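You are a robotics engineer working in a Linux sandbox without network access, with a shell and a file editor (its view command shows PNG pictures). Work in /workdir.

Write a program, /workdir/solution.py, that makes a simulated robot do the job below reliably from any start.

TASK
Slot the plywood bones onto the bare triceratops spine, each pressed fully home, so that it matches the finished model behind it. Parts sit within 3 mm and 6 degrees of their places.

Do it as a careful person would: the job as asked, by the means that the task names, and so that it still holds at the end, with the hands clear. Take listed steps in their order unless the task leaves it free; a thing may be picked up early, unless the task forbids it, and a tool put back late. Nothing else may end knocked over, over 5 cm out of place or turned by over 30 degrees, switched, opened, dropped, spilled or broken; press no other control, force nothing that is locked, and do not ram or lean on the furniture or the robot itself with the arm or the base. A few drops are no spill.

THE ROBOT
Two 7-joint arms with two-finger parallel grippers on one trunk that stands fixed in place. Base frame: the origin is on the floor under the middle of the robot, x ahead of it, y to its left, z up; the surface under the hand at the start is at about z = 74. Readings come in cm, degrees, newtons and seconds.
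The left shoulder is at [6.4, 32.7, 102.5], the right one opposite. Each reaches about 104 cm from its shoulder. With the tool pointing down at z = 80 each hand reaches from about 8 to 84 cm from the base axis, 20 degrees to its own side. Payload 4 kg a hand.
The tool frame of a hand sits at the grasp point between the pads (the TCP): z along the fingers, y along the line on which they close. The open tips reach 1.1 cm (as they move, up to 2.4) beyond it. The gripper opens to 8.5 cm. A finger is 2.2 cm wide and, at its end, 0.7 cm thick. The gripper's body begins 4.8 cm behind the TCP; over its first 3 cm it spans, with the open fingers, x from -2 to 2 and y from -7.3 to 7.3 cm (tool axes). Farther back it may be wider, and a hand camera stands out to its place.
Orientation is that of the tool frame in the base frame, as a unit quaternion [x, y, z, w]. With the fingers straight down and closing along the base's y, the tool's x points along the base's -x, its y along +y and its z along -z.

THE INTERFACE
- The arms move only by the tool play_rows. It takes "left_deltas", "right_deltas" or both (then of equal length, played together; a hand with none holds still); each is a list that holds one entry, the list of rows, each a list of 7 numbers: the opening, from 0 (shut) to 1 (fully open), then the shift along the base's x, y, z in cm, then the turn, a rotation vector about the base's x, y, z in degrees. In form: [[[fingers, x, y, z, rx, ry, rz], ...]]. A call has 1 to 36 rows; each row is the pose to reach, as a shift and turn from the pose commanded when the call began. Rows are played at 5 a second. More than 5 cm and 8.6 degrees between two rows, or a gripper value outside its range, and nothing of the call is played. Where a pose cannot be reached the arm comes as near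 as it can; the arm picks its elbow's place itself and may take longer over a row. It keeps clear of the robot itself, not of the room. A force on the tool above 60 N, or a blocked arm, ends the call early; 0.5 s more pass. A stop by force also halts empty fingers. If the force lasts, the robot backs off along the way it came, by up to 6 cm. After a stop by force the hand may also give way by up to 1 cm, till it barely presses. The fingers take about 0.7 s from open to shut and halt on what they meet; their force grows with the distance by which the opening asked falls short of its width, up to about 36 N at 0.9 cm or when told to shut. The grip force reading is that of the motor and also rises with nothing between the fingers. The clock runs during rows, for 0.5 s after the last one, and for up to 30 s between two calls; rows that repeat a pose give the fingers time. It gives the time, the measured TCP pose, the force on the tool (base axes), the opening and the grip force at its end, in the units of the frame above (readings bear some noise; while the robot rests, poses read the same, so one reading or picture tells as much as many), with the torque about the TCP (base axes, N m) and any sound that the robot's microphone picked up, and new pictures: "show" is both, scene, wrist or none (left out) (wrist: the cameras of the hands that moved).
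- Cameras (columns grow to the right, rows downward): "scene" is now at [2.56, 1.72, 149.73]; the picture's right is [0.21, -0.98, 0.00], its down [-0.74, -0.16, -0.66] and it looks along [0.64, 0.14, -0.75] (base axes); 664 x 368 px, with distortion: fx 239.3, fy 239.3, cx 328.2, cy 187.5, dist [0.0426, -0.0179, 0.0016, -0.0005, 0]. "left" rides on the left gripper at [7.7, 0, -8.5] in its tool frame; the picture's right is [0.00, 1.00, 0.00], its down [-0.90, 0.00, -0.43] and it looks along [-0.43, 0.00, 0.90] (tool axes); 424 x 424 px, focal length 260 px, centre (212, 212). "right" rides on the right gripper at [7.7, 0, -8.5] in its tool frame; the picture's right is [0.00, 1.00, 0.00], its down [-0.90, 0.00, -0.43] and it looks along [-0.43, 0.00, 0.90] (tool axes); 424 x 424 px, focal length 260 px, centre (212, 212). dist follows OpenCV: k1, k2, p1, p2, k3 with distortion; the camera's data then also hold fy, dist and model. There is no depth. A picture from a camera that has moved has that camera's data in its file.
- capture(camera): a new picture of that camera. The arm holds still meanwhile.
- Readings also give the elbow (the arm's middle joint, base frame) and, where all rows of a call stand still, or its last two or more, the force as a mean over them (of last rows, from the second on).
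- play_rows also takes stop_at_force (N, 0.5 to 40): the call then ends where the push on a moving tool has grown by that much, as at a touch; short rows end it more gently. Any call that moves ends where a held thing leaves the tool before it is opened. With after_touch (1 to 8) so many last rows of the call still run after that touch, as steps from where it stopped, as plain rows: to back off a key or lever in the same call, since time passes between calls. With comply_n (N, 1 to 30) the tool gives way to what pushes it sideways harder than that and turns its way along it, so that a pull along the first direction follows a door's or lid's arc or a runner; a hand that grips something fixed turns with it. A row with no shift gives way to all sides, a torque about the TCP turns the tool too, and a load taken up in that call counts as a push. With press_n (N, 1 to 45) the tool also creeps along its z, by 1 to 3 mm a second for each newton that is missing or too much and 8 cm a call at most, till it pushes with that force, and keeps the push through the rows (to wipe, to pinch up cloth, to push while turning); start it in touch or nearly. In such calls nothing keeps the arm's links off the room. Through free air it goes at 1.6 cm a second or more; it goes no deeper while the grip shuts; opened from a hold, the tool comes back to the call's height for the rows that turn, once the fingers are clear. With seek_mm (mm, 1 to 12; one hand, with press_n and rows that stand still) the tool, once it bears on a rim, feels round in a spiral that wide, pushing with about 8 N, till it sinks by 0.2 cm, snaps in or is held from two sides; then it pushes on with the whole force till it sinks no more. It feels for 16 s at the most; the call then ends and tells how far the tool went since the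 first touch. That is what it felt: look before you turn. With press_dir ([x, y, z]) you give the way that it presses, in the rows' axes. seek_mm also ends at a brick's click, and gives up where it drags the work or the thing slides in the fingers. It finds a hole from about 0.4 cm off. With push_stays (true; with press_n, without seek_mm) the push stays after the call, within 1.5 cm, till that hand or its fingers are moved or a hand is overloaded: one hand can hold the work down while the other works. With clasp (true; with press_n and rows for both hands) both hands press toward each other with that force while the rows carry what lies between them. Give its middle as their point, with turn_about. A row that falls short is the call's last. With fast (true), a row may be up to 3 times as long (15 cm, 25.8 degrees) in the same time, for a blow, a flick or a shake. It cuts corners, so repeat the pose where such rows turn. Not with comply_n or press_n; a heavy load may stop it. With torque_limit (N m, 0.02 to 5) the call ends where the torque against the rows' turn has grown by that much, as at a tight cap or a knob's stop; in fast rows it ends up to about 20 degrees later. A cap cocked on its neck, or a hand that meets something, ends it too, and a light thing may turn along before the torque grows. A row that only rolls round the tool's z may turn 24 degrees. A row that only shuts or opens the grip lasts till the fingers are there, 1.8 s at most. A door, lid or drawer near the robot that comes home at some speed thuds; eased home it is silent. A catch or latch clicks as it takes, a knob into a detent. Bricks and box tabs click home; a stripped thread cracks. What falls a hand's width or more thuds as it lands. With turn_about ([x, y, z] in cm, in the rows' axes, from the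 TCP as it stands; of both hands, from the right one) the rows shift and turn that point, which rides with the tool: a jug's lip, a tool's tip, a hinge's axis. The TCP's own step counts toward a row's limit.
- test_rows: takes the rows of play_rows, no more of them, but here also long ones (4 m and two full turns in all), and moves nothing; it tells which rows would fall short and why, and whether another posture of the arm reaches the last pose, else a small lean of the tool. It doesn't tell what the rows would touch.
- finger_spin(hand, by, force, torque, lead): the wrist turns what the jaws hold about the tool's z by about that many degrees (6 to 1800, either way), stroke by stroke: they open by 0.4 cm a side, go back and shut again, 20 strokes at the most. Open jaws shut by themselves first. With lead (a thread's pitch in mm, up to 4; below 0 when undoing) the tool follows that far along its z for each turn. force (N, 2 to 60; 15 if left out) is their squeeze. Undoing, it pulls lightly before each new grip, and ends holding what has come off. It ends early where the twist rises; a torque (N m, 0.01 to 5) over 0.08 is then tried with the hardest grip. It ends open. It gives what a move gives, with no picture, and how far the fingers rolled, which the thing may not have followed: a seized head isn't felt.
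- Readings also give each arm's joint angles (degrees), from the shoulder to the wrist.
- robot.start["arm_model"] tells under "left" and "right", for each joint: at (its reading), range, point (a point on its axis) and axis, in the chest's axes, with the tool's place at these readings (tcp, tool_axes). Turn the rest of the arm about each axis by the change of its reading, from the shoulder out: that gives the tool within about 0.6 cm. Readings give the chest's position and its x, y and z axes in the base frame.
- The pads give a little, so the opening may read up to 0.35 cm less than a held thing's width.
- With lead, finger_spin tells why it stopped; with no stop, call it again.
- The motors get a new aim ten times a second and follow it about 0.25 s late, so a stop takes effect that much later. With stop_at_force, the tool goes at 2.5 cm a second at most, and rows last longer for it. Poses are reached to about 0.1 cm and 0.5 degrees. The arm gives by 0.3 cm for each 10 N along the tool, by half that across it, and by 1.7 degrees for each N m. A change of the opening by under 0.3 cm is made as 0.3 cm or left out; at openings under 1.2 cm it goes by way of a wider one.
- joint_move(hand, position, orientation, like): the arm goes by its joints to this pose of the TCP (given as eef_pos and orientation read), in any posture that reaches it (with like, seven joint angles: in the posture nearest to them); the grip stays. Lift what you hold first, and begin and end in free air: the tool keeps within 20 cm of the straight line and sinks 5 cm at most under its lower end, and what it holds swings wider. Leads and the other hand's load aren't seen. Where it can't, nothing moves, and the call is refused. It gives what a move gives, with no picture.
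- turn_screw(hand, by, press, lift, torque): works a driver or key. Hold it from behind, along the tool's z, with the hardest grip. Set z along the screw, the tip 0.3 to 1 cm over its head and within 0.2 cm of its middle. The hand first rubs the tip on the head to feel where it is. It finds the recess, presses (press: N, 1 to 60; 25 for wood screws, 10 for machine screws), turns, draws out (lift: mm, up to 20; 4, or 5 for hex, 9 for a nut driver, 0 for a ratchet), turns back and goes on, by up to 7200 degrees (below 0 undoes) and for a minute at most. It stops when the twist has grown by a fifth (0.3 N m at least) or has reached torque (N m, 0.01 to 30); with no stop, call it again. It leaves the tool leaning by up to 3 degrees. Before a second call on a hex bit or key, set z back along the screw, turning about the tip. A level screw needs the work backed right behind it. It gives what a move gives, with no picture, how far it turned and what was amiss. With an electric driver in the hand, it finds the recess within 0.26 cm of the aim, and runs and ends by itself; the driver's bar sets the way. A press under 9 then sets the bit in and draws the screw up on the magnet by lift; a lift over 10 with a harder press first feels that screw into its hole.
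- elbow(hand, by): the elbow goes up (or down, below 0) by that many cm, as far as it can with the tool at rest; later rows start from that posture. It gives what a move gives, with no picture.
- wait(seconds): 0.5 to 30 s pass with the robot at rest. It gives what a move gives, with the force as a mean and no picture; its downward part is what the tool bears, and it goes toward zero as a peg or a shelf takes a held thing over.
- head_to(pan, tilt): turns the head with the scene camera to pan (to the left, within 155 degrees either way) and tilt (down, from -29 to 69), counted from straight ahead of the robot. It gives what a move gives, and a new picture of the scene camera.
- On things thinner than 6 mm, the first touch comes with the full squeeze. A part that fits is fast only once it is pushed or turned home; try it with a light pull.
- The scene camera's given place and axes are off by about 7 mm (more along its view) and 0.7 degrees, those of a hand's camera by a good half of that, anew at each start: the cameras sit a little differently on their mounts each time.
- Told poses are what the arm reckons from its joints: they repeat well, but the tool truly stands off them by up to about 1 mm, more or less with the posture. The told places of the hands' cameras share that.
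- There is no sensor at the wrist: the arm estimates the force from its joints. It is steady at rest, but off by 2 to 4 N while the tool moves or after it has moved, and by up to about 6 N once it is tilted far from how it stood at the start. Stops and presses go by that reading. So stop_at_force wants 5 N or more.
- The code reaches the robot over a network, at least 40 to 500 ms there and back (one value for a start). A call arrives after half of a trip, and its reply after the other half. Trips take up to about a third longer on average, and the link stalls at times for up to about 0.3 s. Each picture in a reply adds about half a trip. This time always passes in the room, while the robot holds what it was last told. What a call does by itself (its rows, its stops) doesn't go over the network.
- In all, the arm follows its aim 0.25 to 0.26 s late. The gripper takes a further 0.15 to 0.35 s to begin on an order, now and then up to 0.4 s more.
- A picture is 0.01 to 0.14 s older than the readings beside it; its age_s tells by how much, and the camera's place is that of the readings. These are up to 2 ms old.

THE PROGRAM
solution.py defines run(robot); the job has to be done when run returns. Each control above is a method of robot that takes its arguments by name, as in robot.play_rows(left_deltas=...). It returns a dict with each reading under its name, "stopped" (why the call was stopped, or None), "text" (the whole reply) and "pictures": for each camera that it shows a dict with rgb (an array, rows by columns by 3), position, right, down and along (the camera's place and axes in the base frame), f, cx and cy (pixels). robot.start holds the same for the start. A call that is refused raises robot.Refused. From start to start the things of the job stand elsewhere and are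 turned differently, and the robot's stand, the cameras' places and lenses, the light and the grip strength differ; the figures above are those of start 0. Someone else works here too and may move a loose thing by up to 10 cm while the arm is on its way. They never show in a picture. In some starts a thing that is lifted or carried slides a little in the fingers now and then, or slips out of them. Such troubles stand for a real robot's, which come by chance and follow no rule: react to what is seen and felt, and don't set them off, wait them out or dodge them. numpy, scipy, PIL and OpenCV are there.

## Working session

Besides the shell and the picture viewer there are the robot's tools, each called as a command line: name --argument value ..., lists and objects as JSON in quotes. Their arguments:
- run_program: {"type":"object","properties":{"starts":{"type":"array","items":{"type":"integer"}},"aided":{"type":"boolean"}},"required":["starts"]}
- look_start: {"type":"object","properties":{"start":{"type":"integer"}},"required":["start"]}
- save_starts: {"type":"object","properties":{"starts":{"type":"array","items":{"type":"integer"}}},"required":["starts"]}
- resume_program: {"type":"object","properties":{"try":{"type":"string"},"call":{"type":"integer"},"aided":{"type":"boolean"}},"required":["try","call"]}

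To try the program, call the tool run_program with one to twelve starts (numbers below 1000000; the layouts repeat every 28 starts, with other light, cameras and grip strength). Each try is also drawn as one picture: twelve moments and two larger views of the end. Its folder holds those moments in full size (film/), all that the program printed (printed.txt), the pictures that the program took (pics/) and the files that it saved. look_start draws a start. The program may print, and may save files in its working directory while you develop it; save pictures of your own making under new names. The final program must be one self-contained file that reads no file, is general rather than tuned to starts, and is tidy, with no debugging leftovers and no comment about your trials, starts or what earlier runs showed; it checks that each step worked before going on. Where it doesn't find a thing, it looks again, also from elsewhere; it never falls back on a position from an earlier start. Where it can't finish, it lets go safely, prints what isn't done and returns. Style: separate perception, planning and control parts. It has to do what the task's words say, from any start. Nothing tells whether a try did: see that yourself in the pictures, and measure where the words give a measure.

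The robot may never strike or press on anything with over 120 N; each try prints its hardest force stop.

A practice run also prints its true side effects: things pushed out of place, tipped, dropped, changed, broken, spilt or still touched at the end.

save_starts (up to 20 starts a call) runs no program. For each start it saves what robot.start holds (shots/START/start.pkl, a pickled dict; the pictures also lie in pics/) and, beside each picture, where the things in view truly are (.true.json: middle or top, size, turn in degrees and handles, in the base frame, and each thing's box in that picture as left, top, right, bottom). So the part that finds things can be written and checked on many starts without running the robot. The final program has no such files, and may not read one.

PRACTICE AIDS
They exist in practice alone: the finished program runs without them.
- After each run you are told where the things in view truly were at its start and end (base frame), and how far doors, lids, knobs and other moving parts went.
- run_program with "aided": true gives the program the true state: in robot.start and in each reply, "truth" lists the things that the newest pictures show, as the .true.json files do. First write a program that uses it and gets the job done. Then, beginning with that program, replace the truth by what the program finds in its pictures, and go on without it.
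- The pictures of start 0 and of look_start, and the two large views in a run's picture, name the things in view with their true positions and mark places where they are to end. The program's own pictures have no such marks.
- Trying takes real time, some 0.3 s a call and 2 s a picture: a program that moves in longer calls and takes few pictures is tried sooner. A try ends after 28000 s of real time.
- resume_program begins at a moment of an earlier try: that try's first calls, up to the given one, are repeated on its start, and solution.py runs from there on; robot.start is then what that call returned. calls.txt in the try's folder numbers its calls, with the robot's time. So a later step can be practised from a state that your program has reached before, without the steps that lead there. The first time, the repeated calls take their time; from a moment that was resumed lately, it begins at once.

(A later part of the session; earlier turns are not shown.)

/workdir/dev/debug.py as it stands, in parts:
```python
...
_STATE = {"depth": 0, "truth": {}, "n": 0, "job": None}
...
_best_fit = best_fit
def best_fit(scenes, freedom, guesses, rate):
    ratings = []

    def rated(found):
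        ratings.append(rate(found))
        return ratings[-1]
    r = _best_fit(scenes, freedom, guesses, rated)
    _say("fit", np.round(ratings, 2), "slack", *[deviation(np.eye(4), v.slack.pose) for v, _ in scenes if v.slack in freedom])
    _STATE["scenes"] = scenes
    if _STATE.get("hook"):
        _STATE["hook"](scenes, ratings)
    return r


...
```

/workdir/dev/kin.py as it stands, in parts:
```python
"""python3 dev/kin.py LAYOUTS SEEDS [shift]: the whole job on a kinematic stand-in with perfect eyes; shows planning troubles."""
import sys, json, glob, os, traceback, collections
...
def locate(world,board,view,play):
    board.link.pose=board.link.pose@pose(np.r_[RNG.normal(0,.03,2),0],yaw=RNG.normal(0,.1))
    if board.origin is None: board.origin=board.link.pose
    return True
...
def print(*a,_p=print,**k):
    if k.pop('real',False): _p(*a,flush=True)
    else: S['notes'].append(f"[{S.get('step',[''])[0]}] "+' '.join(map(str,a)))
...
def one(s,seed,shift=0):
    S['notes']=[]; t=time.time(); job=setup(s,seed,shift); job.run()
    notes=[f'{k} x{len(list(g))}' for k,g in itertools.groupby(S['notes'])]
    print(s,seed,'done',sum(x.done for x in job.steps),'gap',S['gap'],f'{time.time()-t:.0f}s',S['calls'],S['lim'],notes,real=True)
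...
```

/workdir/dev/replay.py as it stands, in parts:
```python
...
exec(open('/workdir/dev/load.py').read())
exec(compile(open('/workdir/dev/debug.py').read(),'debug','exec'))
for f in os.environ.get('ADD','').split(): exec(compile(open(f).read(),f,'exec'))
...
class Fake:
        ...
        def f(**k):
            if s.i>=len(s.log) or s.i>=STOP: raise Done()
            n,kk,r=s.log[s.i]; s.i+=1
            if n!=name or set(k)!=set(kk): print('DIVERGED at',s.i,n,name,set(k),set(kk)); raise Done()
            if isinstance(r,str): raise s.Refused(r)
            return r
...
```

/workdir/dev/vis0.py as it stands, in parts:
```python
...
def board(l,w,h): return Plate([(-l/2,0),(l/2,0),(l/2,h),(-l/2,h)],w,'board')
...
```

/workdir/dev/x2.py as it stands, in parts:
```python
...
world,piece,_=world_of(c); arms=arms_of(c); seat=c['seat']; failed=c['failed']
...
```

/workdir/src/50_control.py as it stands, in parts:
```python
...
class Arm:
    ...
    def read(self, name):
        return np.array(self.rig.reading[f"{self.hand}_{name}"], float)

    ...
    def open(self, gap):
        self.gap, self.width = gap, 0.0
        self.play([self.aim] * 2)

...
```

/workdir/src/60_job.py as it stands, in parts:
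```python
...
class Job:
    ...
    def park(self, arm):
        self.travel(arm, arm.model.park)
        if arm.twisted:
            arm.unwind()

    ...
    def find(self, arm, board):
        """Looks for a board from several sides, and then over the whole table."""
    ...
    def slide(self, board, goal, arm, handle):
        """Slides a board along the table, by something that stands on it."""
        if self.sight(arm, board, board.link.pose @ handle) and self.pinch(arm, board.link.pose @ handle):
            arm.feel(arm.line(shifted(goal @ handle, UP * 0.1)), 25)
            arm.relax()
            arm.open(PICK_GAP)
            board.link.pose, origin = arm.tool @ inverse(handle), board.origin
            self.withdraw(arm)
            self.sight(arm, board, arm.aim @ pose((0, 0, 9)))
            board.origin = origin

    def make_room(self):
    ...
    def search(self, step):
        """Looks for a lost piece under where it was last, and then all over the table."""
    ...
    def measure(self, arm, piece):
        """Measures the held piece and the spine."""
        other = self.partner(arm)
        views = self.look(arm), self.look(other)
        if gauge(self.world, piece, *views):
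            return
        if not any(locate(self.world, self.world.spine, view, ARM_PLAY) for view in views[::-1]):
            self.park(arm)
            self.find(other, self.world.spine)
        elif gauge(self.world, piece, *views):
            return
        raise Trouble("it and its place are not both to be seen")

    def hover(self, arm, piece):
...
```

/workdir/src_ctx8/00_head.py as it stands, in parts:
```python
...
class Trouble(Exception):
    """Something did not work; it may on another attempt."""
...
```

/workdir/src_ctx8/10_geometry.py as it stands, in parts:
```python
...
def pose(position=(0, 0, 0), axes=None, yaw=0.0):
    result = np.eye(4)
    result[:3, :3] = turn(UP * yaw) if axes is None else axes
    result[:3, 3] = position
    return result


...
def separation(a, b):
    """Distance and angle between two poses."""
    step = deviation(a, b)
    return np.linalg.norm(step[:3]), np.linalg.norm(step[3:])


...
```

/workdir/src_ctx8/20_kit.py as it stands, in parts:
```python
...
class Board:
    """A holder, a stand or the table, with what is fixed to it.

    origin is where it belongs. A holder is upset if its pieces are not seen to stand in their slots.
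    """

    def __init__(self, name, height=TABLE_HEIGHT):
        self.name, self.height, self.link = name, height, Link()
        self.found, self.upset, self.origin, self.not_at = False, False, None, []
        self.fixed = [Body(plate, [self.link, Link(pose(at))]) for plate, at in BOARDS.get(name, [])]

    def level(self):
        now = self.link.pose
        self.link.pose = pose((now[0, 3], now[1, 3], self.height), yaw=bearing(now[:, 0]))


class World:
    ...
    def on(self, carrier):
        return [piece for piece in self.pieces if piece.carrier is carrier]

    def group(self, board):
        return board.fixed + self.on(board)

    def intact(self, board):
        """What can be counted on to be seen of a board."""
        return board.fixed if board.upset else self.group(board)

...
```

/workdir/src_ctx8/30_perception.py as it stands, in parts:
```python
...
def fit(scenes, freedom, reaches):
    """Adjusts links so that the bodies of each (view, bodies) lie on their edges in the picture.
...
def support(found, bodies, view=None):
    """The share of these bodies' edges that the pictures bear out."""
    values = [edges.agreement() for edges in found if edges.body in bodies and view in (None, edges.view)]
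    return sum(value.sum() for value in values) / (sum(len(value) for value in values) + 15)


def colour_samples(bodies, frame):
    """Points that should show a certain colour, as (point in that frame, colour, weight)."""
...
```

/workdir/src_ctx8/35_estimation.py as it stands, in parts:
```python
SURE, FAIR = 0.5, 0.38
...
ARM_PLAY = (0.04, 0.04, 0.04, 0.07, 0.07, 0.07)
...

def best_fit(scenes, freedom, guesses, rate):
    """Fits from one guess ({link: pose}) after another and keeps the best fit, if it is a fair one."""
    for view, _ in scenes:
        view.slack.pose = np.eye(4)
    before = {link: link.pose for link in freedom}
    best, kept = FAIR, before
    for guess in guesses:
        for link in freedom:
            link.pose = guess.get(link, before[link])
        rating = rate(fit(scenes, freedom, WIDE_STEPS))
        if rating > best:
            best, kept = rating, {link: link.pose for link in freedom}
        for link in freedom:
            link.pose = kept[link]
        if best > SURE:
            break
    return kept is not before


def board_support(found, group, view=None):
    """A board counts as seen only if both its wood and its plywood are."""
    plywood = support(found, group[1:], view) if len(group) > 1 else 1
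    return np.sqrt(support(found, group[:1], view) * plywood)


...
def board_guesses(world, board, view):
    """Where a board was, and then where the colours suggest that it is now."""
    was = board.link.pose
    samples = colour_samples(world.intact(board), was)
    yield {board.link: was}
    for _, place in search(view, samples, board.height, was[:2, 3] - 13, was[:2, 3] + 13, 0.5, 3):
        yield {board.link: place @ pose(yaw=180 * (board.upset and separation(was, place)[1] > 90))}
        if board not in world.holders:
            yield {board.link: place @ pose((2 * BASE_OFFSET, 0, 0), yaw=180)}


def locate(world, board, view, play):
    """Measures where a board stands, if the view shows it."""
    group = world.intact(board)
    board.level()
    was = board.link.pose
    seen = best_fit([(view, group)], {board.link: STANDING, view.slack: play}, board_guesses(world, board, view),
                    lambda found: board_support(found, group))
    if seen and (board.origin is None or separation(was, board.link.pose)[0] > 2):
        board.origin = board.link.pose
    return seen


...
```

```bash
cd /workdir && cat > dev/y3.py <<'EOF'
# added to a replay: how well do falsely shifted boards fit?
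import builtins
_STATE['quiet']=True
_say=lambda *a:None
def _try(f,world,links):
    keep=[(l,l.pose.copy()) for l in links]; R=[]
    _STATE['hook']=lambda s,r:R.extend(r)
    ok=f(); out=[l.pose.copy() for l in links]
    for l,p in keep: l.pose=p
    return ok,R,out
_g0,_l0=gauge,locate
def gauge(world,piece,own,other):
    links=[world.spine.link,piece.link,own.slack,other.slack]+[b.link for b in world.on(world.spine)]
    was=world.spine.link.pose.copy(); res=[]
    _STATE['k']=_STATE.get('k',0)+1
    if _STATE['k']%3==1:
        for dx in (0,2,-2.8,5.6):
            world.spine.link.pose=was@pose((dx,0,0))
            ok,R,out=_try(lambda:_g0(world,piece,own,other),world,links)
            res.append(f"{dx}: {max(R):.2f} off {separation(was,out[0])[0]:.1f}{' BAD' if ok and separation(was,out[0])[0]>1 else ''}")
        world.spine.link.pose=was
        builtins.print('gauge',piece.kind,res,flush=True)
    return _g0(world,piece,own,other)
def locate(world,board,view,play):
    r=_l0(world,board,view,play)
    was=board.link.pose.copy(); origin=board.origin; res=[]
    if r and board is not world.model:
        for d in ((0,0),(2,0),(-2.8,0),(4.4,0),(0,2),(0,-4.4),(0,5)):
            board.link.pose=was@pose((*d,0))
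            ok,R,out=_try(lambda:_l0(world,board,view,play),world,[board.link,view.slack])
            res.append(f"{d}: {R[0]:.2f}{' BAD' if ok and separation(was,out[0])[0]>1 else '' if ok else ' none'}")
        board.link.pose,board.origin=was,origin
        builtins.print('locate',board.name,len(world.on(board)),res,flush=True)
    return r
EOF
export OMP_NUM_THREADS=1 OPENBLAS_NUM_THREADS=1; cp -r src /tmp/src_now; cp src_ctx8/60_job.py src/60_job.py; cp src_ctx8/50_control.py src/50_control.py; (ADD=dev/y3.py timeout 560 python3 dev/replay.py 016_start105 > v/y3a.txt 2>&1 & ADD=dev/y3.py timeout 560 python3 dev/replay.py 016_start111 > v/y3b.txt 2>&1 & sleep 8; cp /tmp/src_now/*.py src/; wait); cat v/y3a.txt v/y3b.txt | tr -d "'" | cut -c1-190
```

```text
locate bone holder 6 [(0, 0): 0.66, (2, 0): 0.22, (-2.8, 0): 0.30, (4.4, 0): 0.21, (0, 2): 0.24, (0, -4.4): 0.23, (0, 5): 0.36]
locate bone holder 6 [(0, 0): 0.68, (2, 0): 0.34, (-2.8, 0): 0.29, (4.4, 0): 0.26, (0, 2): 0.26, (0, -4.4): 0.26, (0, 5): 0.28]
locate spine 0 [(0, 0): 0.51, (2, 0): 0.84 BAD, (-2.8, 0): 0.42 BAD, (4.4, 0): 0.83 BAD, (0, 2): 0.06 BAD, (0, -4.4): 0.09 BAD, (0, 5): 0.06 BAD]
locate spine 0 [(0, 0): 0.69, (2, 0): 0.68, (-2.8, 0): 0.29, (4.4, 0): 0.25, (0, 2): 0.25, (0, -4.4): 0.14, (0, 5): 0.22]
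locate leg holder 4 [(0, 0): 0.74, (2, 0): 0.42, (-2.8, 0): 0.24, (4.4, 0): 0.24, (0, 2): 0.19, (0, -4.4): 0.16, (0, 5): 0.27]
locate leg holder 4 [(0, 0): 0.75, (2, 0): 0.33, (-2.8, 0): 0.20, (4.4, 0): 0.23, (0, 2): 0.22, (0, -4.4): 0.14, (0, 5): 0.22]
locate spine 0 [(0, 0): 0.74, (2, 0): 0.75, (-2.8, 0): 0.33, (4.4, 0): 0.34, (0, 2): 0.17, (0, -4.4): 0.13, (0, 5): 0.08]
locate spine 0 [(0, 0): 0.67, (2, 0): 0.31, (-2.8, 0): 0.25, (4.4, 0): 0.23, (0, 2): 0.67, (0, -4.4): 0.14, (0, 5): 0.17]
locate bone holder 6 [(0, 0): 0.67, (2, 0): 0.30, (-2.8, 0): 0.30, (4.4, 0): 0.26, (0, 2): 0.27, (0, -4.4): 0.26, (0, 5): 0.23]
gauge hip bone [0: 0.60 off 0.2, 2: 0.41 off 1.7 BAD, -2.8: 0.37 off 2.8, 5.6: 0.41 off 5.6 BAD]
locate bone holder 5 [(0, 0): 0.70, (2, 0): 0.30, (-2.8, 0): 0.29, (4.4, 0): 0.31, (0, 2): 0.24, (0, -4.4): 0.23, (0, 5): 0.14]
gauge shoulder bone [0: 0.73 off 0.1, 2: 0.32 off 2.0, -2.8: 0.37 off 2.8, 5.6: 0.26 off 5.6]
locate leg holder 4 [(0, 0): 0.76, (2, 0): 0.43, (-2.8, 0): 0.33, (4.4, 0): 0.26, (0, 2): 0.27, (0, -4.4): 0.12, (0, 5): 0.37]
locate leg holder 3 [(0, 0): 0.71, (2, 0): 0.57, (-2.8, 0): 0.27, (4.4, 0): 0.28, (0, 2): 0.28, (0, -4.4): 0.11, (0, 5): 0.28]
gauge hind leg [0: 0.68 off 0.1, 2: 0.25 off 2.0, -2.8: 0.27 off 2.8, 5.6: 0.23 off 5.6]
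locate leg holder 2 [(0, 0): 0.76, (2, 0): 0.56 BAD, (-2.8, 0): 0.55 BAD, (4.4, 0): 0.41, (0, 2): 0.13, (0, -4.4): 0.12, (0, 5): 0.15]
gauge foreleg [0: 0.67 off 0.0, 2: 0.24 off 2.0, -2.8: 0.25 off 2.8, 5.6: 0.24 off 5.6]
locate leg holder 1 [(0, 0): 0.70, (2, 0): 0.55 BAD, (-2.8, 0): 0.39, (4.4, 0): 0.30, (0, 2): 0.10, (0, -4.4): 0.04, (0, 5): 0.19]
locate bone holder 4 [(0, 0): 0.72, (2, 0): 0.32, (-2.8, 0): 0.36, (4.4, 0): 0.33, (0, 2): 0.21, (0, -4.4): 0.24, (0, 5): 0.34]
gauge middle rib [0: 0.69 off 0.1, 2: 0.37 off 2.0, -2.8: 0.26 off 2.8, 5.6: 0.23 off 5.6]
locate bone holder 3 [(0, 0): 0.72, (2, 0): 0.31, (-2.8, 0): 0.24, (4.4, 0): 0.27, (0, 2): 0.22, (0, -4.4): 0.20, (0, 5): 0.29]
gauge long rib [0: 0.62 off 0.0, 2: 0.24 off 2.0, -2.8: 0.29 off 2.8, 5.6: 0.21 off 5.6]
locate bone holder 2 [(0, 0): 0.70, (2, 0): 0.57 BAD, (-2.8, 0): 0.46, (4.4, 0): 0.50, (0, 2): 0.10, (0, -4.4): 0.04, (0, 5): 0.10]
locate bone holder 1 [(0, 0): 0.75, (2, 0): 0.52 BAD, (-2.8, 0): 0.47, (4.4, 0): 0.43, (0, 2): 0.15, (0, -4.4): 0.03, (0, 5): 0.09]
gauge frill [0: 0.71 off 0.1, 2: 0.28 off 2.0, -2.8: 0.35 off 2.8, 5.6: 0.26 off 5.6]
done 10 CPU 413 calls 240 t 556.4
locate bone holder 6 [(0, 0): 0.68, (2, 0): 0.35, (-2.8, 0): 0.32, (4.4, 0): 0.28, (0, 2): 0.28, (0, -4.4): 0.22, (0, 5): 0.27]
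locate bone holder 6 [(0, 0): 0.65, (2, 0): 0.30, (-2.8, 0): 0.28, (4.4, 0): 0.31, (0, 2): 0.22, (0, -4.4): 0.27, (0, 5): 0.31]
locate spine 0 [(0, 0): 0.61, (2, 0): 0.48 BAD, (-2.8, 0): 0.81 BAD, (4.4, 0): 0.42 BAD, (0, 2): 0.04 BAD, (0, -4.4): 0.05 BAD, (0, 5): 0.08 BAD]
locate spine 0 [(0, 0): 0.64, (2, 0): 0.24, (-2.8, 0): 0.27, (4.4, 0): 0.19, (0, 2): 0.18, (0, -4.4): 0.09, (0, 5): 0.12]
locate leg holder 4 [(0, 0): 0.76, (2, 0): 0.76, (-2.8, 0): 0.26, (4.4, 0): 0.21, (0, 2): 0.31, (0, -4.4): 0.16, (0, 5): 0.30]
locate leg holder 4 [(0, 0): 0.77, (2, 0): 0.54, (-2.8, 0): 0.21, (4.4, 0): 0.21, (0, 2): 0.28, (0, -4.4): 0.17, (0, 5): 0.26]
locate spine 0 [(0, 0): 0.66, (2, 0): 0.64, (-2.8, 0): 0.30, (4.4, 0): 0.21, (0, 2): 0.19, (0, -4.4): 0.13, (0, 5): 0.09]
locate spine 0 [(0, 0): 0.67, (2, 0): 0.67, (-2.8, 0): 0.28, (4.4, 0): 0.20, (0, 2): 0.17, (0, -4.4): 0.13, (0, 5): 0.08]
locate spine 0 [(0, 0): 0.77, (2, 0): 0.71 BAD, (-2.8, 0): 0.71 BAD, (4.4, 0): 0.65 BAD, (0, 2): 0.11 BAD, (0, -4.4): 0.18 BAD, (0, 5): 0.17 BAD]
locate spine 0 [(0, 0): 0.76, (2, 0): 0.69 BAD, (-2.8, 0): 0.69 BAD, (4.4, 0): 0.69 BAD, (0, 2): 0.12, (0, -4.4): 0.18, (0, 5): 0.16 BAD]
locate bone holder 6 [(0, 0): 0.63, (2, 0): 0.31, (-2.8, 0): 0.28, (4.4, 0): 0.32, (0, 2): 0.26, (0, -4.4): 0.21, (0, 5): 0.20]
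gauge hip bone [0: 0.73 off 0.1, 2: 0.64 off 0.1, -2.8: 0.34 off 2.8, 5.6: 0.32 off 5.6]
locate bone holder 5 [(0, 0): 0.65, (2, 0): 0.34, (-2.8, 0): 0.27, (4.4, 0): 0.35, (0, 2): 0.20, (0, -4.4): 0.20, (0, 5): 0.19]
gauge shoulder bone [0: 0.74 off 0.0, 2: 0.41 off 0.9, -2.8: 0.32 off 2.8, 5.6: 0.25 off 5.6]
locate leg holder 4 [(0, 0): 0.79, (2, 0): 0.42, (-2.8, 0): 0.31, (4.4, 0): 0.29, (0, 2): 0.20, (0, -4.4): 0.17, (0, 5): 0.35]
locate leg holder 3 [(0, 0): 0.79, (2, 0): 0.38, (-2.8, 0): 0.24, (4.4, 0): 0.26, (0, 2): 0.22, (0, -4.4): 0.15, (0, 5): 0.33]
gauge hind leg [0: 0.66 off 0.2, 2: 0.31 off 2.0, -2.8: 0.31 off 2.8, 5.6: 0.31 off 5.6]
locate leg holder 2 [(0, 0): 0.77, (2, 0): 0.58 BAD, (-2.8, 0): 0.54 BAD, (4.4, 0): 0.47, (0, 2): 0.15, (0, -4.4): 0.06, (0, 5): 0.16]
gauge foreleg [0: 0.61 off 0.0, 2: 0.22 off 2.0, -2.8: 0.27 off 2.8, 5.6: 0.20 off 5.6]
locate leg holder 1 [(0, 0): 0.74, (2, 0): 0.60 BAD, (-2.8, 0): 0.52 BAD, (4.4, 0): 0.39, (0, 2): 0.12, (0, -4.4): 0.05, (0, 5): 0.12]
locate bone holder 4 [(0, 0): 0.67, (2, 0): 0.31, (-2.8, 0): 0.32, (4.4, 0): 0.40, (0, 2): 0.12, (0, -4.4): 0.19, (0, 5): 0.27]
gauge middle rib [0: 0.70 off 0.2, 2: 0.52 off 0.4, -2.8: 0.24 off 2.8, 5.6: 0.20 off 5.6]
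locate bone holder 3 [(0, 0): 0.66, (2, 0): 0.37, (-2.8, 0): 0.31, (4.4, 0): 0.36, (0, 2): 0.20, (0, -4.4): 0.13, (0, 5): 0.22]
gauge long rib [0: 0.69 off 0.0, 2: 0.27 off 2.0, -2.8: 0.27 off 2.8, 5.6: 0.20 off 5.6]
locate bone holder 2 [(0, 0): 0.71, (2, 0): 0.58 BAD, (-2.8, 0): 0.49, (4.4, 0): 0.54 BAD, (0, 2): 0.18, (0, -4.4): 0.06, (0, 5): 0.10]
locate bone holder 1 [(0, 0): 0.70, (2, 0): 0.50, (-2.8, 0): 0.46, (4.4, 0): 0.46, (0, 2): 0.12, (0, -4.4): 0.05, (0, 5): 0.30]
gauge frill [0: 0.71 off 0.2, 2: 0.32 off 2.0, -2.8: 0.33 off 2.8, 5.6: 0.23 off 5.6]
done 10 CPU 433 calls 257 t 598.6
```

```bash
cd /workdir && diff -rq src /tmp/src_now; grep -n "best_fit\|gauge(\|locate(\|calibrate(\|gauge_held(\|gauge_seated(" src/*.py | cut -c1-150; python3 - <<'EOF'
p='src/35_estimation.py'; s=open(p).read()
def rep(old,new):
    global s
    assert s.count(old)==1,old
    s=s.replace(old,new)
rep('''def best_fit(scenes, freedom, guesses, rate):
    """Fits from one guess ({link: pose}) after another and keeps the best fit, if it is a fair one."""
''','''def best_fit(scenes, freedom, guesses, rate, rivals=1):
    """Fits from one guess ({link: pose}) after another and keeps the best fit. Returns its rating; 0 if none is fair.

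    A sure fit ends the search, once that many rivals have been tried.
    """
''')
rep('''    for guess in guesses:
        for link in freedom:
            link.pose = guess.get''','''    for tried, guess in enumerate(guesses, 1):
        for link in freedom:
            link.pose = guess.get''')
rep('''        if best > SURE:
            break
    return kept is not before
''','''        if best > SURE and tried >= rivals:
            break
    return 0 if kept is before else best
''')
rep('''    plywood = support(found, group[1:], view) if len(group) > 1 else 1
    return np.sqrt(support(found, group[:1], view) * plywood)
''','''    return np.sqrt(support(found, group[:1], view) * support(found, group[1:] or group, view))
''')
rep('''    was = board.link.pose
    samples = colour_samples(world.intact(board), was)
    yield {board.link: was}
    for _, place in search(view, samples, board.height, was[:2, 3] - 13, was[:2, 3] + 13, 0.5, 3):
        yield {board.link: place @ pose(yaw=180 * (board.upset and separation(was, place)[1] > 90))}
''','''    was, group = board.link.pose, world.intact(board)
    samples = colour_samples(group, was)
    yield {board.link: was}
    for _, place in search(view, samples, board.height, was[:2, 3] - 13, was[:2, 3] + 13, 0.5, 3):
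        yield {board.link: place @ pose(yaw=180 * (len(group) == 1 and separation(was, place)[1] > 90))}
''')
rep('''    """Measures where a board stands, if the view shows it."""
''','''    """Measures where a board stands, if the view shows it. Its edges alone may hide a shift along them."""
''')
rep('''                    lambda found: board_support(found, group))
    if seen and (board.origin is None or separation(was, board.link.pose)[0] > 2):
''','''                    lambda found: board_support(found, group), 2 if board in world.holders else 3)
    if seen and (not board.slid or separation(was, board.link.pose)[0] > 2):
''')
open(p,'w').write(s)

p='src/20_kit.py'; s=open(p).read()
rep('''    origin is where it belongs. A holder is upset if its pieces are not seen to stand in their slots.
''','''    origin is where it belongs, even after the robot has slid it. A holder is upset if its pieces are not seen to
    stand in their slots.
''')
rep('''        self.found, self.upset, self.origin, self.not_at = False, False, None, []
''','''        self.found = self.upset = self.slid = False
        self.origin, self.not_at = None, []
''')
open(p,'w').write(s)

p='src/60_job.py'; s=open(p).read()
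rep('''            board.origin = origin
''','''            board.origin, board.slid = origin, True
''')
rep('''        if gauge(self.world, piece, *views):
            return
        if not any(locate(self.world, self.world.spine, view, ARM_PLAY) for view in views[::-1]):
            self.park(arm)
            self.find(other, self.world.spine)
        elif gauge(self.world, piece, *views):
            return
        raise Trouble("it and its place are not both to be seen")
''','''        rating = gauge(self.world, piece, *views)
        if rating < SURE and any(locate(self.world, self.world.spine, view, ARM_PLAY) for view in views[::-1]):
            rating = gauge(self.world, piece, *views)
        elif not rating:
            self.park(arm)
            self.find(other, self.world.spine)
        if not rating:
            raise Trouble("it and its place are not both to be seen")
''')
open(p,'w').write(s)

p='dev/debug.py'; s=open(p).read()
rep('def best_fit(scenes, freedom, guesses, rate):','def best_fit(scenes, freedom, guesses, rate, *more):')
rep('_best_fit(scenes, freedom, guesses, rated)','_best_fit(scenes, freedom, guesses, rated, *more)')
open(p,'w').write(s)
p='dev/kin.py'; s=open(p).read()
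rep("if board.origin is None: board.origin","if not board.slid: board.origin")
open(p,'w').write(s)
EOF
grep -n "upset" src/*.py | cut -c1-160
```

```text
src/35_estimation.py:15:def best_fit(scenes, freedom, guesses, rate):
src/35_estimation.py:88:def locate(world, board, view, play):
src/35_estimation.py:93:    seen = best_fit([(view, group)], {board.link: STANDING, view.slack: play}, board_guesses(world, board, view),
src/35_estimation.py:100:def calibrate(world, mount, sightings):
src/35_estimation.py:105:    return best_fit(scenes, freedom, [{}], lambda found: min(board_support(found, group, view) for view, group in scenes))
src/35_estimation.py:118:def gauge(world, piece, own, other):
src/35_estimation.py:127:    return best_fit([(view, spine + [piece]) for view in (own, other)], freedom, guesses,
src/35_estimation.py:131:def gauge_held(world, piece, views, by_faces):
src/35_estimation.py:135:    return best_fit([(view.around(piece.middle, 8), world.bodies()) for view in views], freedom, guesses,
src/35_estimation.py:139:def gauge_seated(world, piece, view):
src/35_estimation.py:144:    return best_fit([(view, spine)], freedom, guesses,
src/60_job.py:110:        return view if view and locate(self.world, board, view, ARM_PLAY if arm.calibrated else MOUNT_PLAY) else None
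src/60_job.py:141:            if len(sightings) >= 3 and calibrate(self.world, arm.mount, sightings):
src/60_job.py:170:        if not locate(self.world, board, self.look(arm), ARM_PLAY):
src/60_job.py:237:                        locate(self.world, board, view, ARM_PLAY)
src/60_job.py:355:        if not gauge_held(self.world, piece, views, held_grasp(piece).width == PLY):
src/60_job.py:420:        if gauge(self.world, piece, *views):
src/60_job.py:422:        if not any(locate(self.world, self.world.spine, view, ARM_PLAY) for view in views[::-1]):
src/60_job.py:425:        elif gauge(self.world, piece, *views):
src/60_job.py:477:        seen = gauge_seated(self.world, piece, self.look(other))
src/60_job.py:481:            seen = view and gauge_seated(self.world, piece, view)
src/20_kit.py:154:    origin is where it belongs, even after the robot has slid it. A holder is upset if its pieces are not seen to
src/20_kit.py:160:        self.found = self.upset = self.slid = False
src/20_kit.py:209:        return board.fixed if board.upset else self.group(board)
src/60_job.py:114:        board.not_at, may_be_upset = [], board in self.world.holders and board.origin is not None
src/60_job.py:122:            for upset, roll in [(False, -60), (False, 60)] + [(True, 60), (True, -60)] * may_be_upset:
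src/60_job.py:123:                board.upset = upset
```

```bash
cd /workdir; ls; ls src dev; wc -l src/*; diff -r src src_ctx8 | head -300
```

```text
cases
dev
pics
runs
shots
solution.py
src
src_ctx4
src_ctx5
src_ctx6
src_ctx7
src_ctx8
start0
v
dev:
base.py
base2.py
build.py
cases.py
d1.py
d2.py
d3.py
d4.py
debug.py
drops.py
ex1.py
ex2.py
ex3.py
ex4.py
g1.py
g2.py
g3.py
g4.py
g5.py
g6.py
g7.py
kin.py
known.pkl
known0.pkl
lay.py
load.py
loose0.py
mont.py
reach.py
replay.py
s1.py
s2.py
show.py
sub.py
t1.py
t10.py
t2.py
t3.pkl
t3.py
t4.py
t5.py
t6.py
t7.py
t8.py
t9.py
truth.py
u1.py
u2.py
v1.py
v2.py
v3.py
v4.py
v5.py
v6.py
v7.py
v8.py
v9.py
vis0.py
w1.py
w2.py
w3.py
w4.py
w5.py
w6.py
w7.py
w8.py
w9.py
x1.py
x10.py
x2.py
x3.py
x4.py
x5.py
x6.py
x7.py
x8.py
x9.py
y1.py
y2.py
y3.py

src:
00_head.py
10_geometry.py
20_kit.py
25_hand.py
30_perception.py
35_estimation.py
36_strays.py
40_planning.py
45_regrasping.py
50_control.py
60_job.py
    26 src/00_head.py
   141 src/10_geometry.py
   213 src/20_kit.py
    67 src/25_hand.py
   325 src/30_perception.py
   147 src/35_estimation.py
   218 src/36_strays.py
   422 src/40_planning.py
   371 src/45_regrasping.py
   160 src/50_control.py
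   589 src/60_job.py
  2679 total
diff -r src/20_kit.py src_ctx8/20_kit.py
154,155c154
<     origin is where it belongs, even after the robot has slid it. A holder is upset if its pieces are not seen to
<     stand in their slots.
---
>     origin is where it belongs. A holder is upset if its pieces are not seen to stand in their slots.
160,161c159
<         self.found = self.upset = self.slid = False
<         self.origin, self.not_at = None, []
---
>         self.found, self.upset, self.origin, self.not_at = False, False, None, []
diff -r src/35_estimation.py src_ctx8/35_estimation.py
15,19c15,16
< def best_fit(scenes, freedom, guesses, rate, rivals=1):
<     """Fits from one guess ({link: pose}) after another and keeps the best fit. Returns its rating; 0 if none is fair.
< 
<     A sure fit ends the search, once that many rivals have been tried.
<     """
---
> def best_fit(scenes, freedom, guesses, rate):
>     """Fits from one guess ({link: pose}) after another and keeps the best fit, if it is a fair one."""
24c21
<     for tried, guess in enumerate(guesses, 1):
---
>     for guess in guesses:
32c29
<         if best > SURE and tried >= rivals:
---
>         if best > SURE:
34c31
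<     return 0 if kept is before else best
---
>     return kept is not before
39c36,37
<     return np.sqrt(support(found, group[:1], view) * support(found, group[1:] or group, view))
---
>     plywood = support(found, group[1:], view) if len(group) > 1 else 1
>     return np.sqrt(support(found, group[:1], view) * plywood)
81,82c79,80
<     was, group = board.link.pose, world.intact(board)
<     samples = colour_samples(group, was)
---
>     was = board.link.pose
>     samples = colour_samples(world.intact(board), was)
85c83
<         yield {board.link: place @ pose(yaw=180 * (len(group) == 1 and separation(was, place)[1] > 90))}
---
>         yield {board.link: place @ pose(yaw=180 * (board.upset and separation(was, place)[1] > 90))}
91c89
<     """Measures where a board stands, if the view shows it. Its edges alone may hide a shift along them."""
---
>     """Measures where a board stands, if the view shows it."""
96,97c94,95
<                     lambda found: board_support(found, group), 2 if board in world.holders else 3)
<     if seen and (not board.slid or separation(was, board.link.pose)[0] > 2):
---
>                     lambda found: board_support(found, group))
>     if seen and (board.origin is None or separation(was, board.link.pose)[0] > 2):
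diff -r src/50_control.py src_ctx8/50_control.py
143c143
<         Tells whether it got near that pose and came to bear there.
---
>         Tells whether it got near that pose.
145c145
<         idle, bore = self.read("contact_force"), False
---
>         idle = self.read("contact_force")
151c151
<             bore, step = bore or force[2] > TOUCH, np.r_[np.clip(0.03 * force[:2], -0.2, 0.2), -0.5]
---
>             step = np.r_[np.clip(0.03 * force[:2], -0.2, 0.2), -0.5]
156c156
<         return bore
---
>         return True
diff -r src/60_job.py src_ctx8/60_job.py
31,34c31
<         """Takes a hand over everything to a pose, or to the ceiling over it.
< 
<         The other hand, if empty, first makes way where it would be met or hemmed in.
<         """
---
>         """Takes a hand over everything to a pose, or to the ceiling over it."""
37,41c34,35
<         if not other.width:
<             retreat = route(self.world, other, other.aim, other.model.park)
<             if min(arm_gap(arm.model, legs, other.model.spheres(other.aim)),
<                    arm_gap(other.model, retreat, arm.model.spheres(raised(self.world, arm, goal)))) < ARM_CLEARANCE:
<                 other.follow(retreat)
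---
>         if arm_gap(arm.model, legs, other.model.spheres(other.aim)) < ARM_CLEARANCE and not other.width:
>             other.follow(route(self.world, other, other.aim, other.model.park))
60,64d53
<     def untwist(self):
<         for arm in self.arms:
<             if arm.twisted:
<                 self.straighten(arm)
< 
193c182
<             board.origin, board.slid = origin, True
---
>             board.origin = origin
204,205d192
<         """Lifts a piece for a step just clear of its holder."""
<         self.untwist()
408,413c395,398
<         for attempt in range(2):
<             for preference, distances in ((facing(seated[:3, 1], 28), (26, 31, 36)), (anywhere, (30, 38, 46))):
<                 tool = vantage(self.world, other, target, distances, preference, obstacles)
<                 if tool is not None:
<                     return self.travel(other, tool)
<             self.park(other)
---
>         for preference, distances in ((facing(seated[:3, 1], 28), (26, 31, 36)), (anywhere, (30, 38, 46))):
>             tool = vantage(self.world, other, target, distances, preference, obstacles)
>             if tool is not None:
>                 return self.travel(other, tool)
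420,423c405,407
<         rating = gauge(self.world, piece, *views)
<         if rating < SURE and any(locate(self.world, self.world.spine, view, ARM_PLAY) for view in views[::-1]):
<             rating = gauge(self.world, piece, *views)
<         elif not rating:
---
>         if gauge(self.world, piece, *views):
>             return
>         if not any(locate(self.world, self.world.spine, view, ARM_PLAY) for view in views[::-1]):
426,427c410,412
<         if not rating:
<             raise Trouble("it and its place are not both to be seen")
---
>         elif gauge(self.world, piece, *views):
>             return
>         raise Trouble("it and its place are not both to be seen")
461,462c446
<                 change = separation(was, self.home(piece))[0]
<                 if change < 0.35:
---
>                 if separation(was, self.home(piece))[0] < 0.35:
464,465d447
<                 if change > 2:
<                     raise Trouble("it is no longer over its slot")
535c517,519
<         self.untwist()
---
>         for arm in self.arms:
>             if arm.twisted:
>                 self.straighten(arm)
```

```bash
cd /workdir; cat src/35_estimation.py; cat dev/d4.py; python3 dev/build.py dev/d4.py; python3 -c "import ast;ast.parse(open('solution.py').read())"; python3 -m pyflakes solution.py 2>&1 | head
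```

```text
SURE, FAIR = 0.5, 0.38
STANDING = (2, 2, 0.06, 0.1, 0.1, 5)
MOUNT_PLAY = (0.4, 0.4, 0.7, 0.5, 0.5, 0.5)
ARM_PLAY = (0.04, 0.04, 0.04, 0.07, 0.07, 0.07)
PAIR_PLAY = (0.12, 0.12, 0.12, 0.15, 0.15, 0.15)
GRIP_PLAY = (0.6, 0.08, 0.6, 0.5, 8, 0.5)
SEAT_PLAY = (0.05, 0.05, 0.05, 0.7, 0.7, 0.7)
LOOSE_PLAY = (1, 1, 1, 15, 15, 15)
# How a piece may have slid between the pads: along its x and z, and about its normal.
SLIDES = ((0, 0, 0), (0, -1, 0), (0, 0, 14), (0, 0, -14), (1.2, 0, 0), (-1.2, 0, 0))


def best_fit(scenes, freedom, guesses, rate, rivals=1):
    """Fits from one guess ({link: pose}) after another and keeps the best fit. Returns its rating; 0 if none is fair.

    A sure fit ends the search, once that many rivals have been tried.
    """
    for view, _ in scenes:
        view.slack.pose = np.eye(4)
    before = {link: link.pose for link in freedom}
    best, kept = FAIR, before
    for tried, guess in enumerate(guesses, 1):
        for link in freedom:
            link.pose = guess.get(link, before[link])
        rating = rate(fit(scenes, freedom, WIDE_STEPS))
        if rating > best:
            best, kept = rating, {link: link.pose for link in freedom}
        for link in freedom:
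            link.pose = kept[link]
        if best > SURE and tried >= rivals:
            break
    return 0 if kept is before else best


def board_support(found, group, view=None):
    """A board counts as seen only if both its wood and its plywood are."""
    return np.sqrt(support(found, group[:1], view) * support(found, group[1:] or group, view))


def table_outline(view):
    """The corners (x, y) of the table's top, from a picture of all of it."""
    xs, ys = np.arange(10.0, 135), np.arange(-95.0, 96)
    grid = np.stack(np.broadcast_arrays(xs[:, None], ys, TABLE_HEIGHT), -1)
    plain = (view.sample(view.likeness("grey"), grid) > 0) & (np.abs(view.sample(view.shade[..., 2], grid)) < 0.55)
    _, parts = cv2.connectedComponents(cv2.morphologyEx(plain.astype(np.uint8), cv2.MORPH_OPEN, np.ones((5, 5))))
    middle = parts[30:75, 60:130]
    rows, columns = np.nonzero(parts == np.bincount(middle[middle > 0], minlength=1).argmax())
    return cv2.convexHull(np.c_[xs[rows], ys[columns]].astype(np.float32))[:, 0]


def can_stand(world, board, place):
    """Whether a pose is on the table, clear of the other boards, and not yet ruled out."""
    if any(separation(place, old)[0] < 6 for old in board.not_at):
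        return False
    core = transform(place, 0.8 * board.fixed[0].plate.cloud * (1, 1, 0) + UP)
    return board is world.model or (world.inside_table(place[:3, 3]) > 7 and all(
        other.fixed[0].distances(core).min() > 0 for other in world.boards if other.found))


def survey(world, view, least):
    """Finds roughly where the boards stand, in a picture of the whole table. least is the lowest score that counts."""
    if world.table_top is None:
        world.table_top = table_outline(view)
    low, high = world.table_top.min(0), world.table_top.max(0)
    for board in [world.spine, *world.holders, world.model]:
        group = world.intact(board)
        if not board.found:
            area = ((high[0] - 40, low[1] + 9), high + (5, -9)) if board is world.model else (low + 7, (88, high[1] - 9))
            for score, place in search(view, colour_samples(group, board.link.pose), board.height, *area, 1.0, 25):
                if score > least and can_stand(world, board, place):
                    board.link.pose, board.found = place, True
                    break
        if board.found:
            view.hide([transform(body.pose, body.plate.points) for body in group], 1)


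def board_guesses(world, board, view):
    """Where a board was, and then where the colours suggest that it is now."""
    was, group = board.link.pose, world.intact(board)
    samples = colour_samples(group, was)
    yield {board.link: was}
    for _, place in search(view, samples, board.height, was[:2, 3] - 13, was[:2, 3] + 13, 0.5, 3):
        yield {board.link: place @ pose(yaw=180 * (len(group) == 1 and separation(was, place)[1] > 90))}
        if board not in world.holders:
            yield {board.link: place @ pose((2 * BASE_OFFSET, 0, 0), yaw=180)}


def locate(world, board, view, play):
    """Measures where a board stands, if the view shows it. Its edges alone may hide a shift along them."""
    group = world.intact(board)
    board.level()
    was = board.link.pose
    seen = best_fit([(view, group)], {board.link: STANDING, view.slack: play}, board_guesses(world, board, view),
                    lambda found: board_support(found, group), 2 if board in world.holders else 3)
    if seen and (not board.slid or separation(was, board.link.pose)[0] > 2):
        board.origin = board.link.pose
    return seen


def calibrate(world, mount, sightings):
    """Measures a camera's mount from (view, board) pairs in which the boards stood still."""
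    scenes = [(view, world.group(board)) for view, board in sightings]
    freedom = {mount: MOUNT_PLAY, **{board.link: STANDING for _, board in sightings},
               **{view.slack: ARM_PLAY for view, _ in sightings}}
    return best_fit(scenes, freedom, [{}], lambda found: min(board_support(found, group, view) for view, group in scenes))


def rib_evidence(world, view):
    """For each order of the ribs, how well the finished model in this view bears it out."""
    evidence = {}
    for ribs in itertools.permutations(RIBS):
        world.dress_model(ribs)
        found = match(view, world.model.fixed, 2)
        evidence[ribs] = sum((edges.agreement() - 0.4).sum() for edges in found)
    return evidence


def gauge(world, piece, own, other):
    """Measures the spine and a piece held over it, with the holding hand's camera and the other's."""
    spine, mounted = world.group(world.spine), world.on(world.spine)
    world.spine.level()
    for bone in mounted:
        bone.link.pose = bone.seat
    freedom = {world.spine.link: STANDING, piece.link: GRIP_PLAY, other.slack: PAIR_PLAY,
               **{bone.link: SEAT_PLAY for bone in mounted}}
    guesses = [{piece.link: piece.link.pose @ pose((x, 0, z), turn((0, angle, 0)))} for x, z, angle in SLIDES]
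    return best_fit([(view, spine + [piece]) for view in (own, other)], freedom, guesses,
                    lambda found: min(board_support(found, spine), 1.2 * support(found, [piece])))


def gauge_held(world, piece, views, by_faces):
    """Measures how a piece lies in a hand. The first view is that hand's own."""
    freedom = {piece.link: GRIP_PLAY if by_faces else LOOSE_PLAY, **{view.slack: PAIR_PLAY for view in views[1:]}}
    guesses = [{piece.link: piece.link.pose @ pose((x, 0, z), turn((0, angle, 0)))} for x, z, angle in SLIDES]
    return best_fit([(view.around(piece.middle, 8), world.bodies()) for view in views], freedom, guesses,
                    lambda found: support(found, [piece]))


def gauge_seated(world, piece, view):
    """Measures how a released piece sits on the spine."""
    spine = world.group(world.spine)
    freedom = {world.spine.link: STANDING, piece.link: (0.1, 0.1, 0.6, 1, 4, 1), view.slack: PAIR_PLAY}
    guesses = [{piece.link: shifted(piece.link.pose, UP * height)} for height in (0, 1.2)]
    return best_fit([(view, spine)], freedom, guesses,
                    lambda found: min(board_support(found, spine), 1.2 * support(found, [piece])))
# practice only: falsifies the believed places, which is the same as if someone had moved the boards
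_d4 = {"blind": 0}
_sight4, _hover4, _measure4, _take4 = Job.sight, Job.hover, Job.measure, Job.take


def _rng4(job):
    if "rng" not in _d4:
        _d4["rng"] = np.random.default_rng(int(job.rig.reading["t"] * 1000))
    return _d4["rng"]


def _falsify(job, board):
    rng, was = _rng4(job), board.link.pose
    for _ in range(50):
        new = shifted(was, rng.uniform(3, 10) * turn(UP * rng.uniform(0, 360))[:, 0]) @ pose(yaw=rng.normal(0, 4))
        board.link.pose = new
        others = cKDTree(cloud([b for o in job.world.boards if o is not board for b in o.fixed[:2]] + [job.world.plinth])[:, :2])
        if others.query(cloud(board.fixed[:2])[:, :2])[0].min() > 2 and new[0, 3] < max(was[0, 3] + 1, 64):
            _say("DROP moved", board.name, (new - was)[:2, 3])
            return True
    board.link.pose = was
    return False


def _sight(self, arm, board, tool):
    r = _sight4(self, arm, board, tool)
    if r and _d4.pop("armed", False):
        _falsify(self, board)
    return r


def _take(self, step):
    luck = _rng4(self).random()
    _d4["armed"], _d4["spine"] = luck < 0.15, 0.15 < luck < 0.33
    return _take4(self, step)


def _hover(self, arm, piece):
    if _d4.pop("spine", False) and _falsify(self, self.world.spine):
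        _d4["blind"] = int(_rng4(self).integers(0, 3))
        _say("DROP blind", _d4["blind"])
    return _hover4(self, arm, piece)


def _measure(self, arm, piece):
    if _d4["blind"]:
        _d4["blind"] -= 1
        return
    return _measure4(self, arm, piece)


Job.sight, Job.hover, Job.measure, Job.take = _sight, _hover, _measure, _take
2973 lines
python3.13: No module named pyflakes
```

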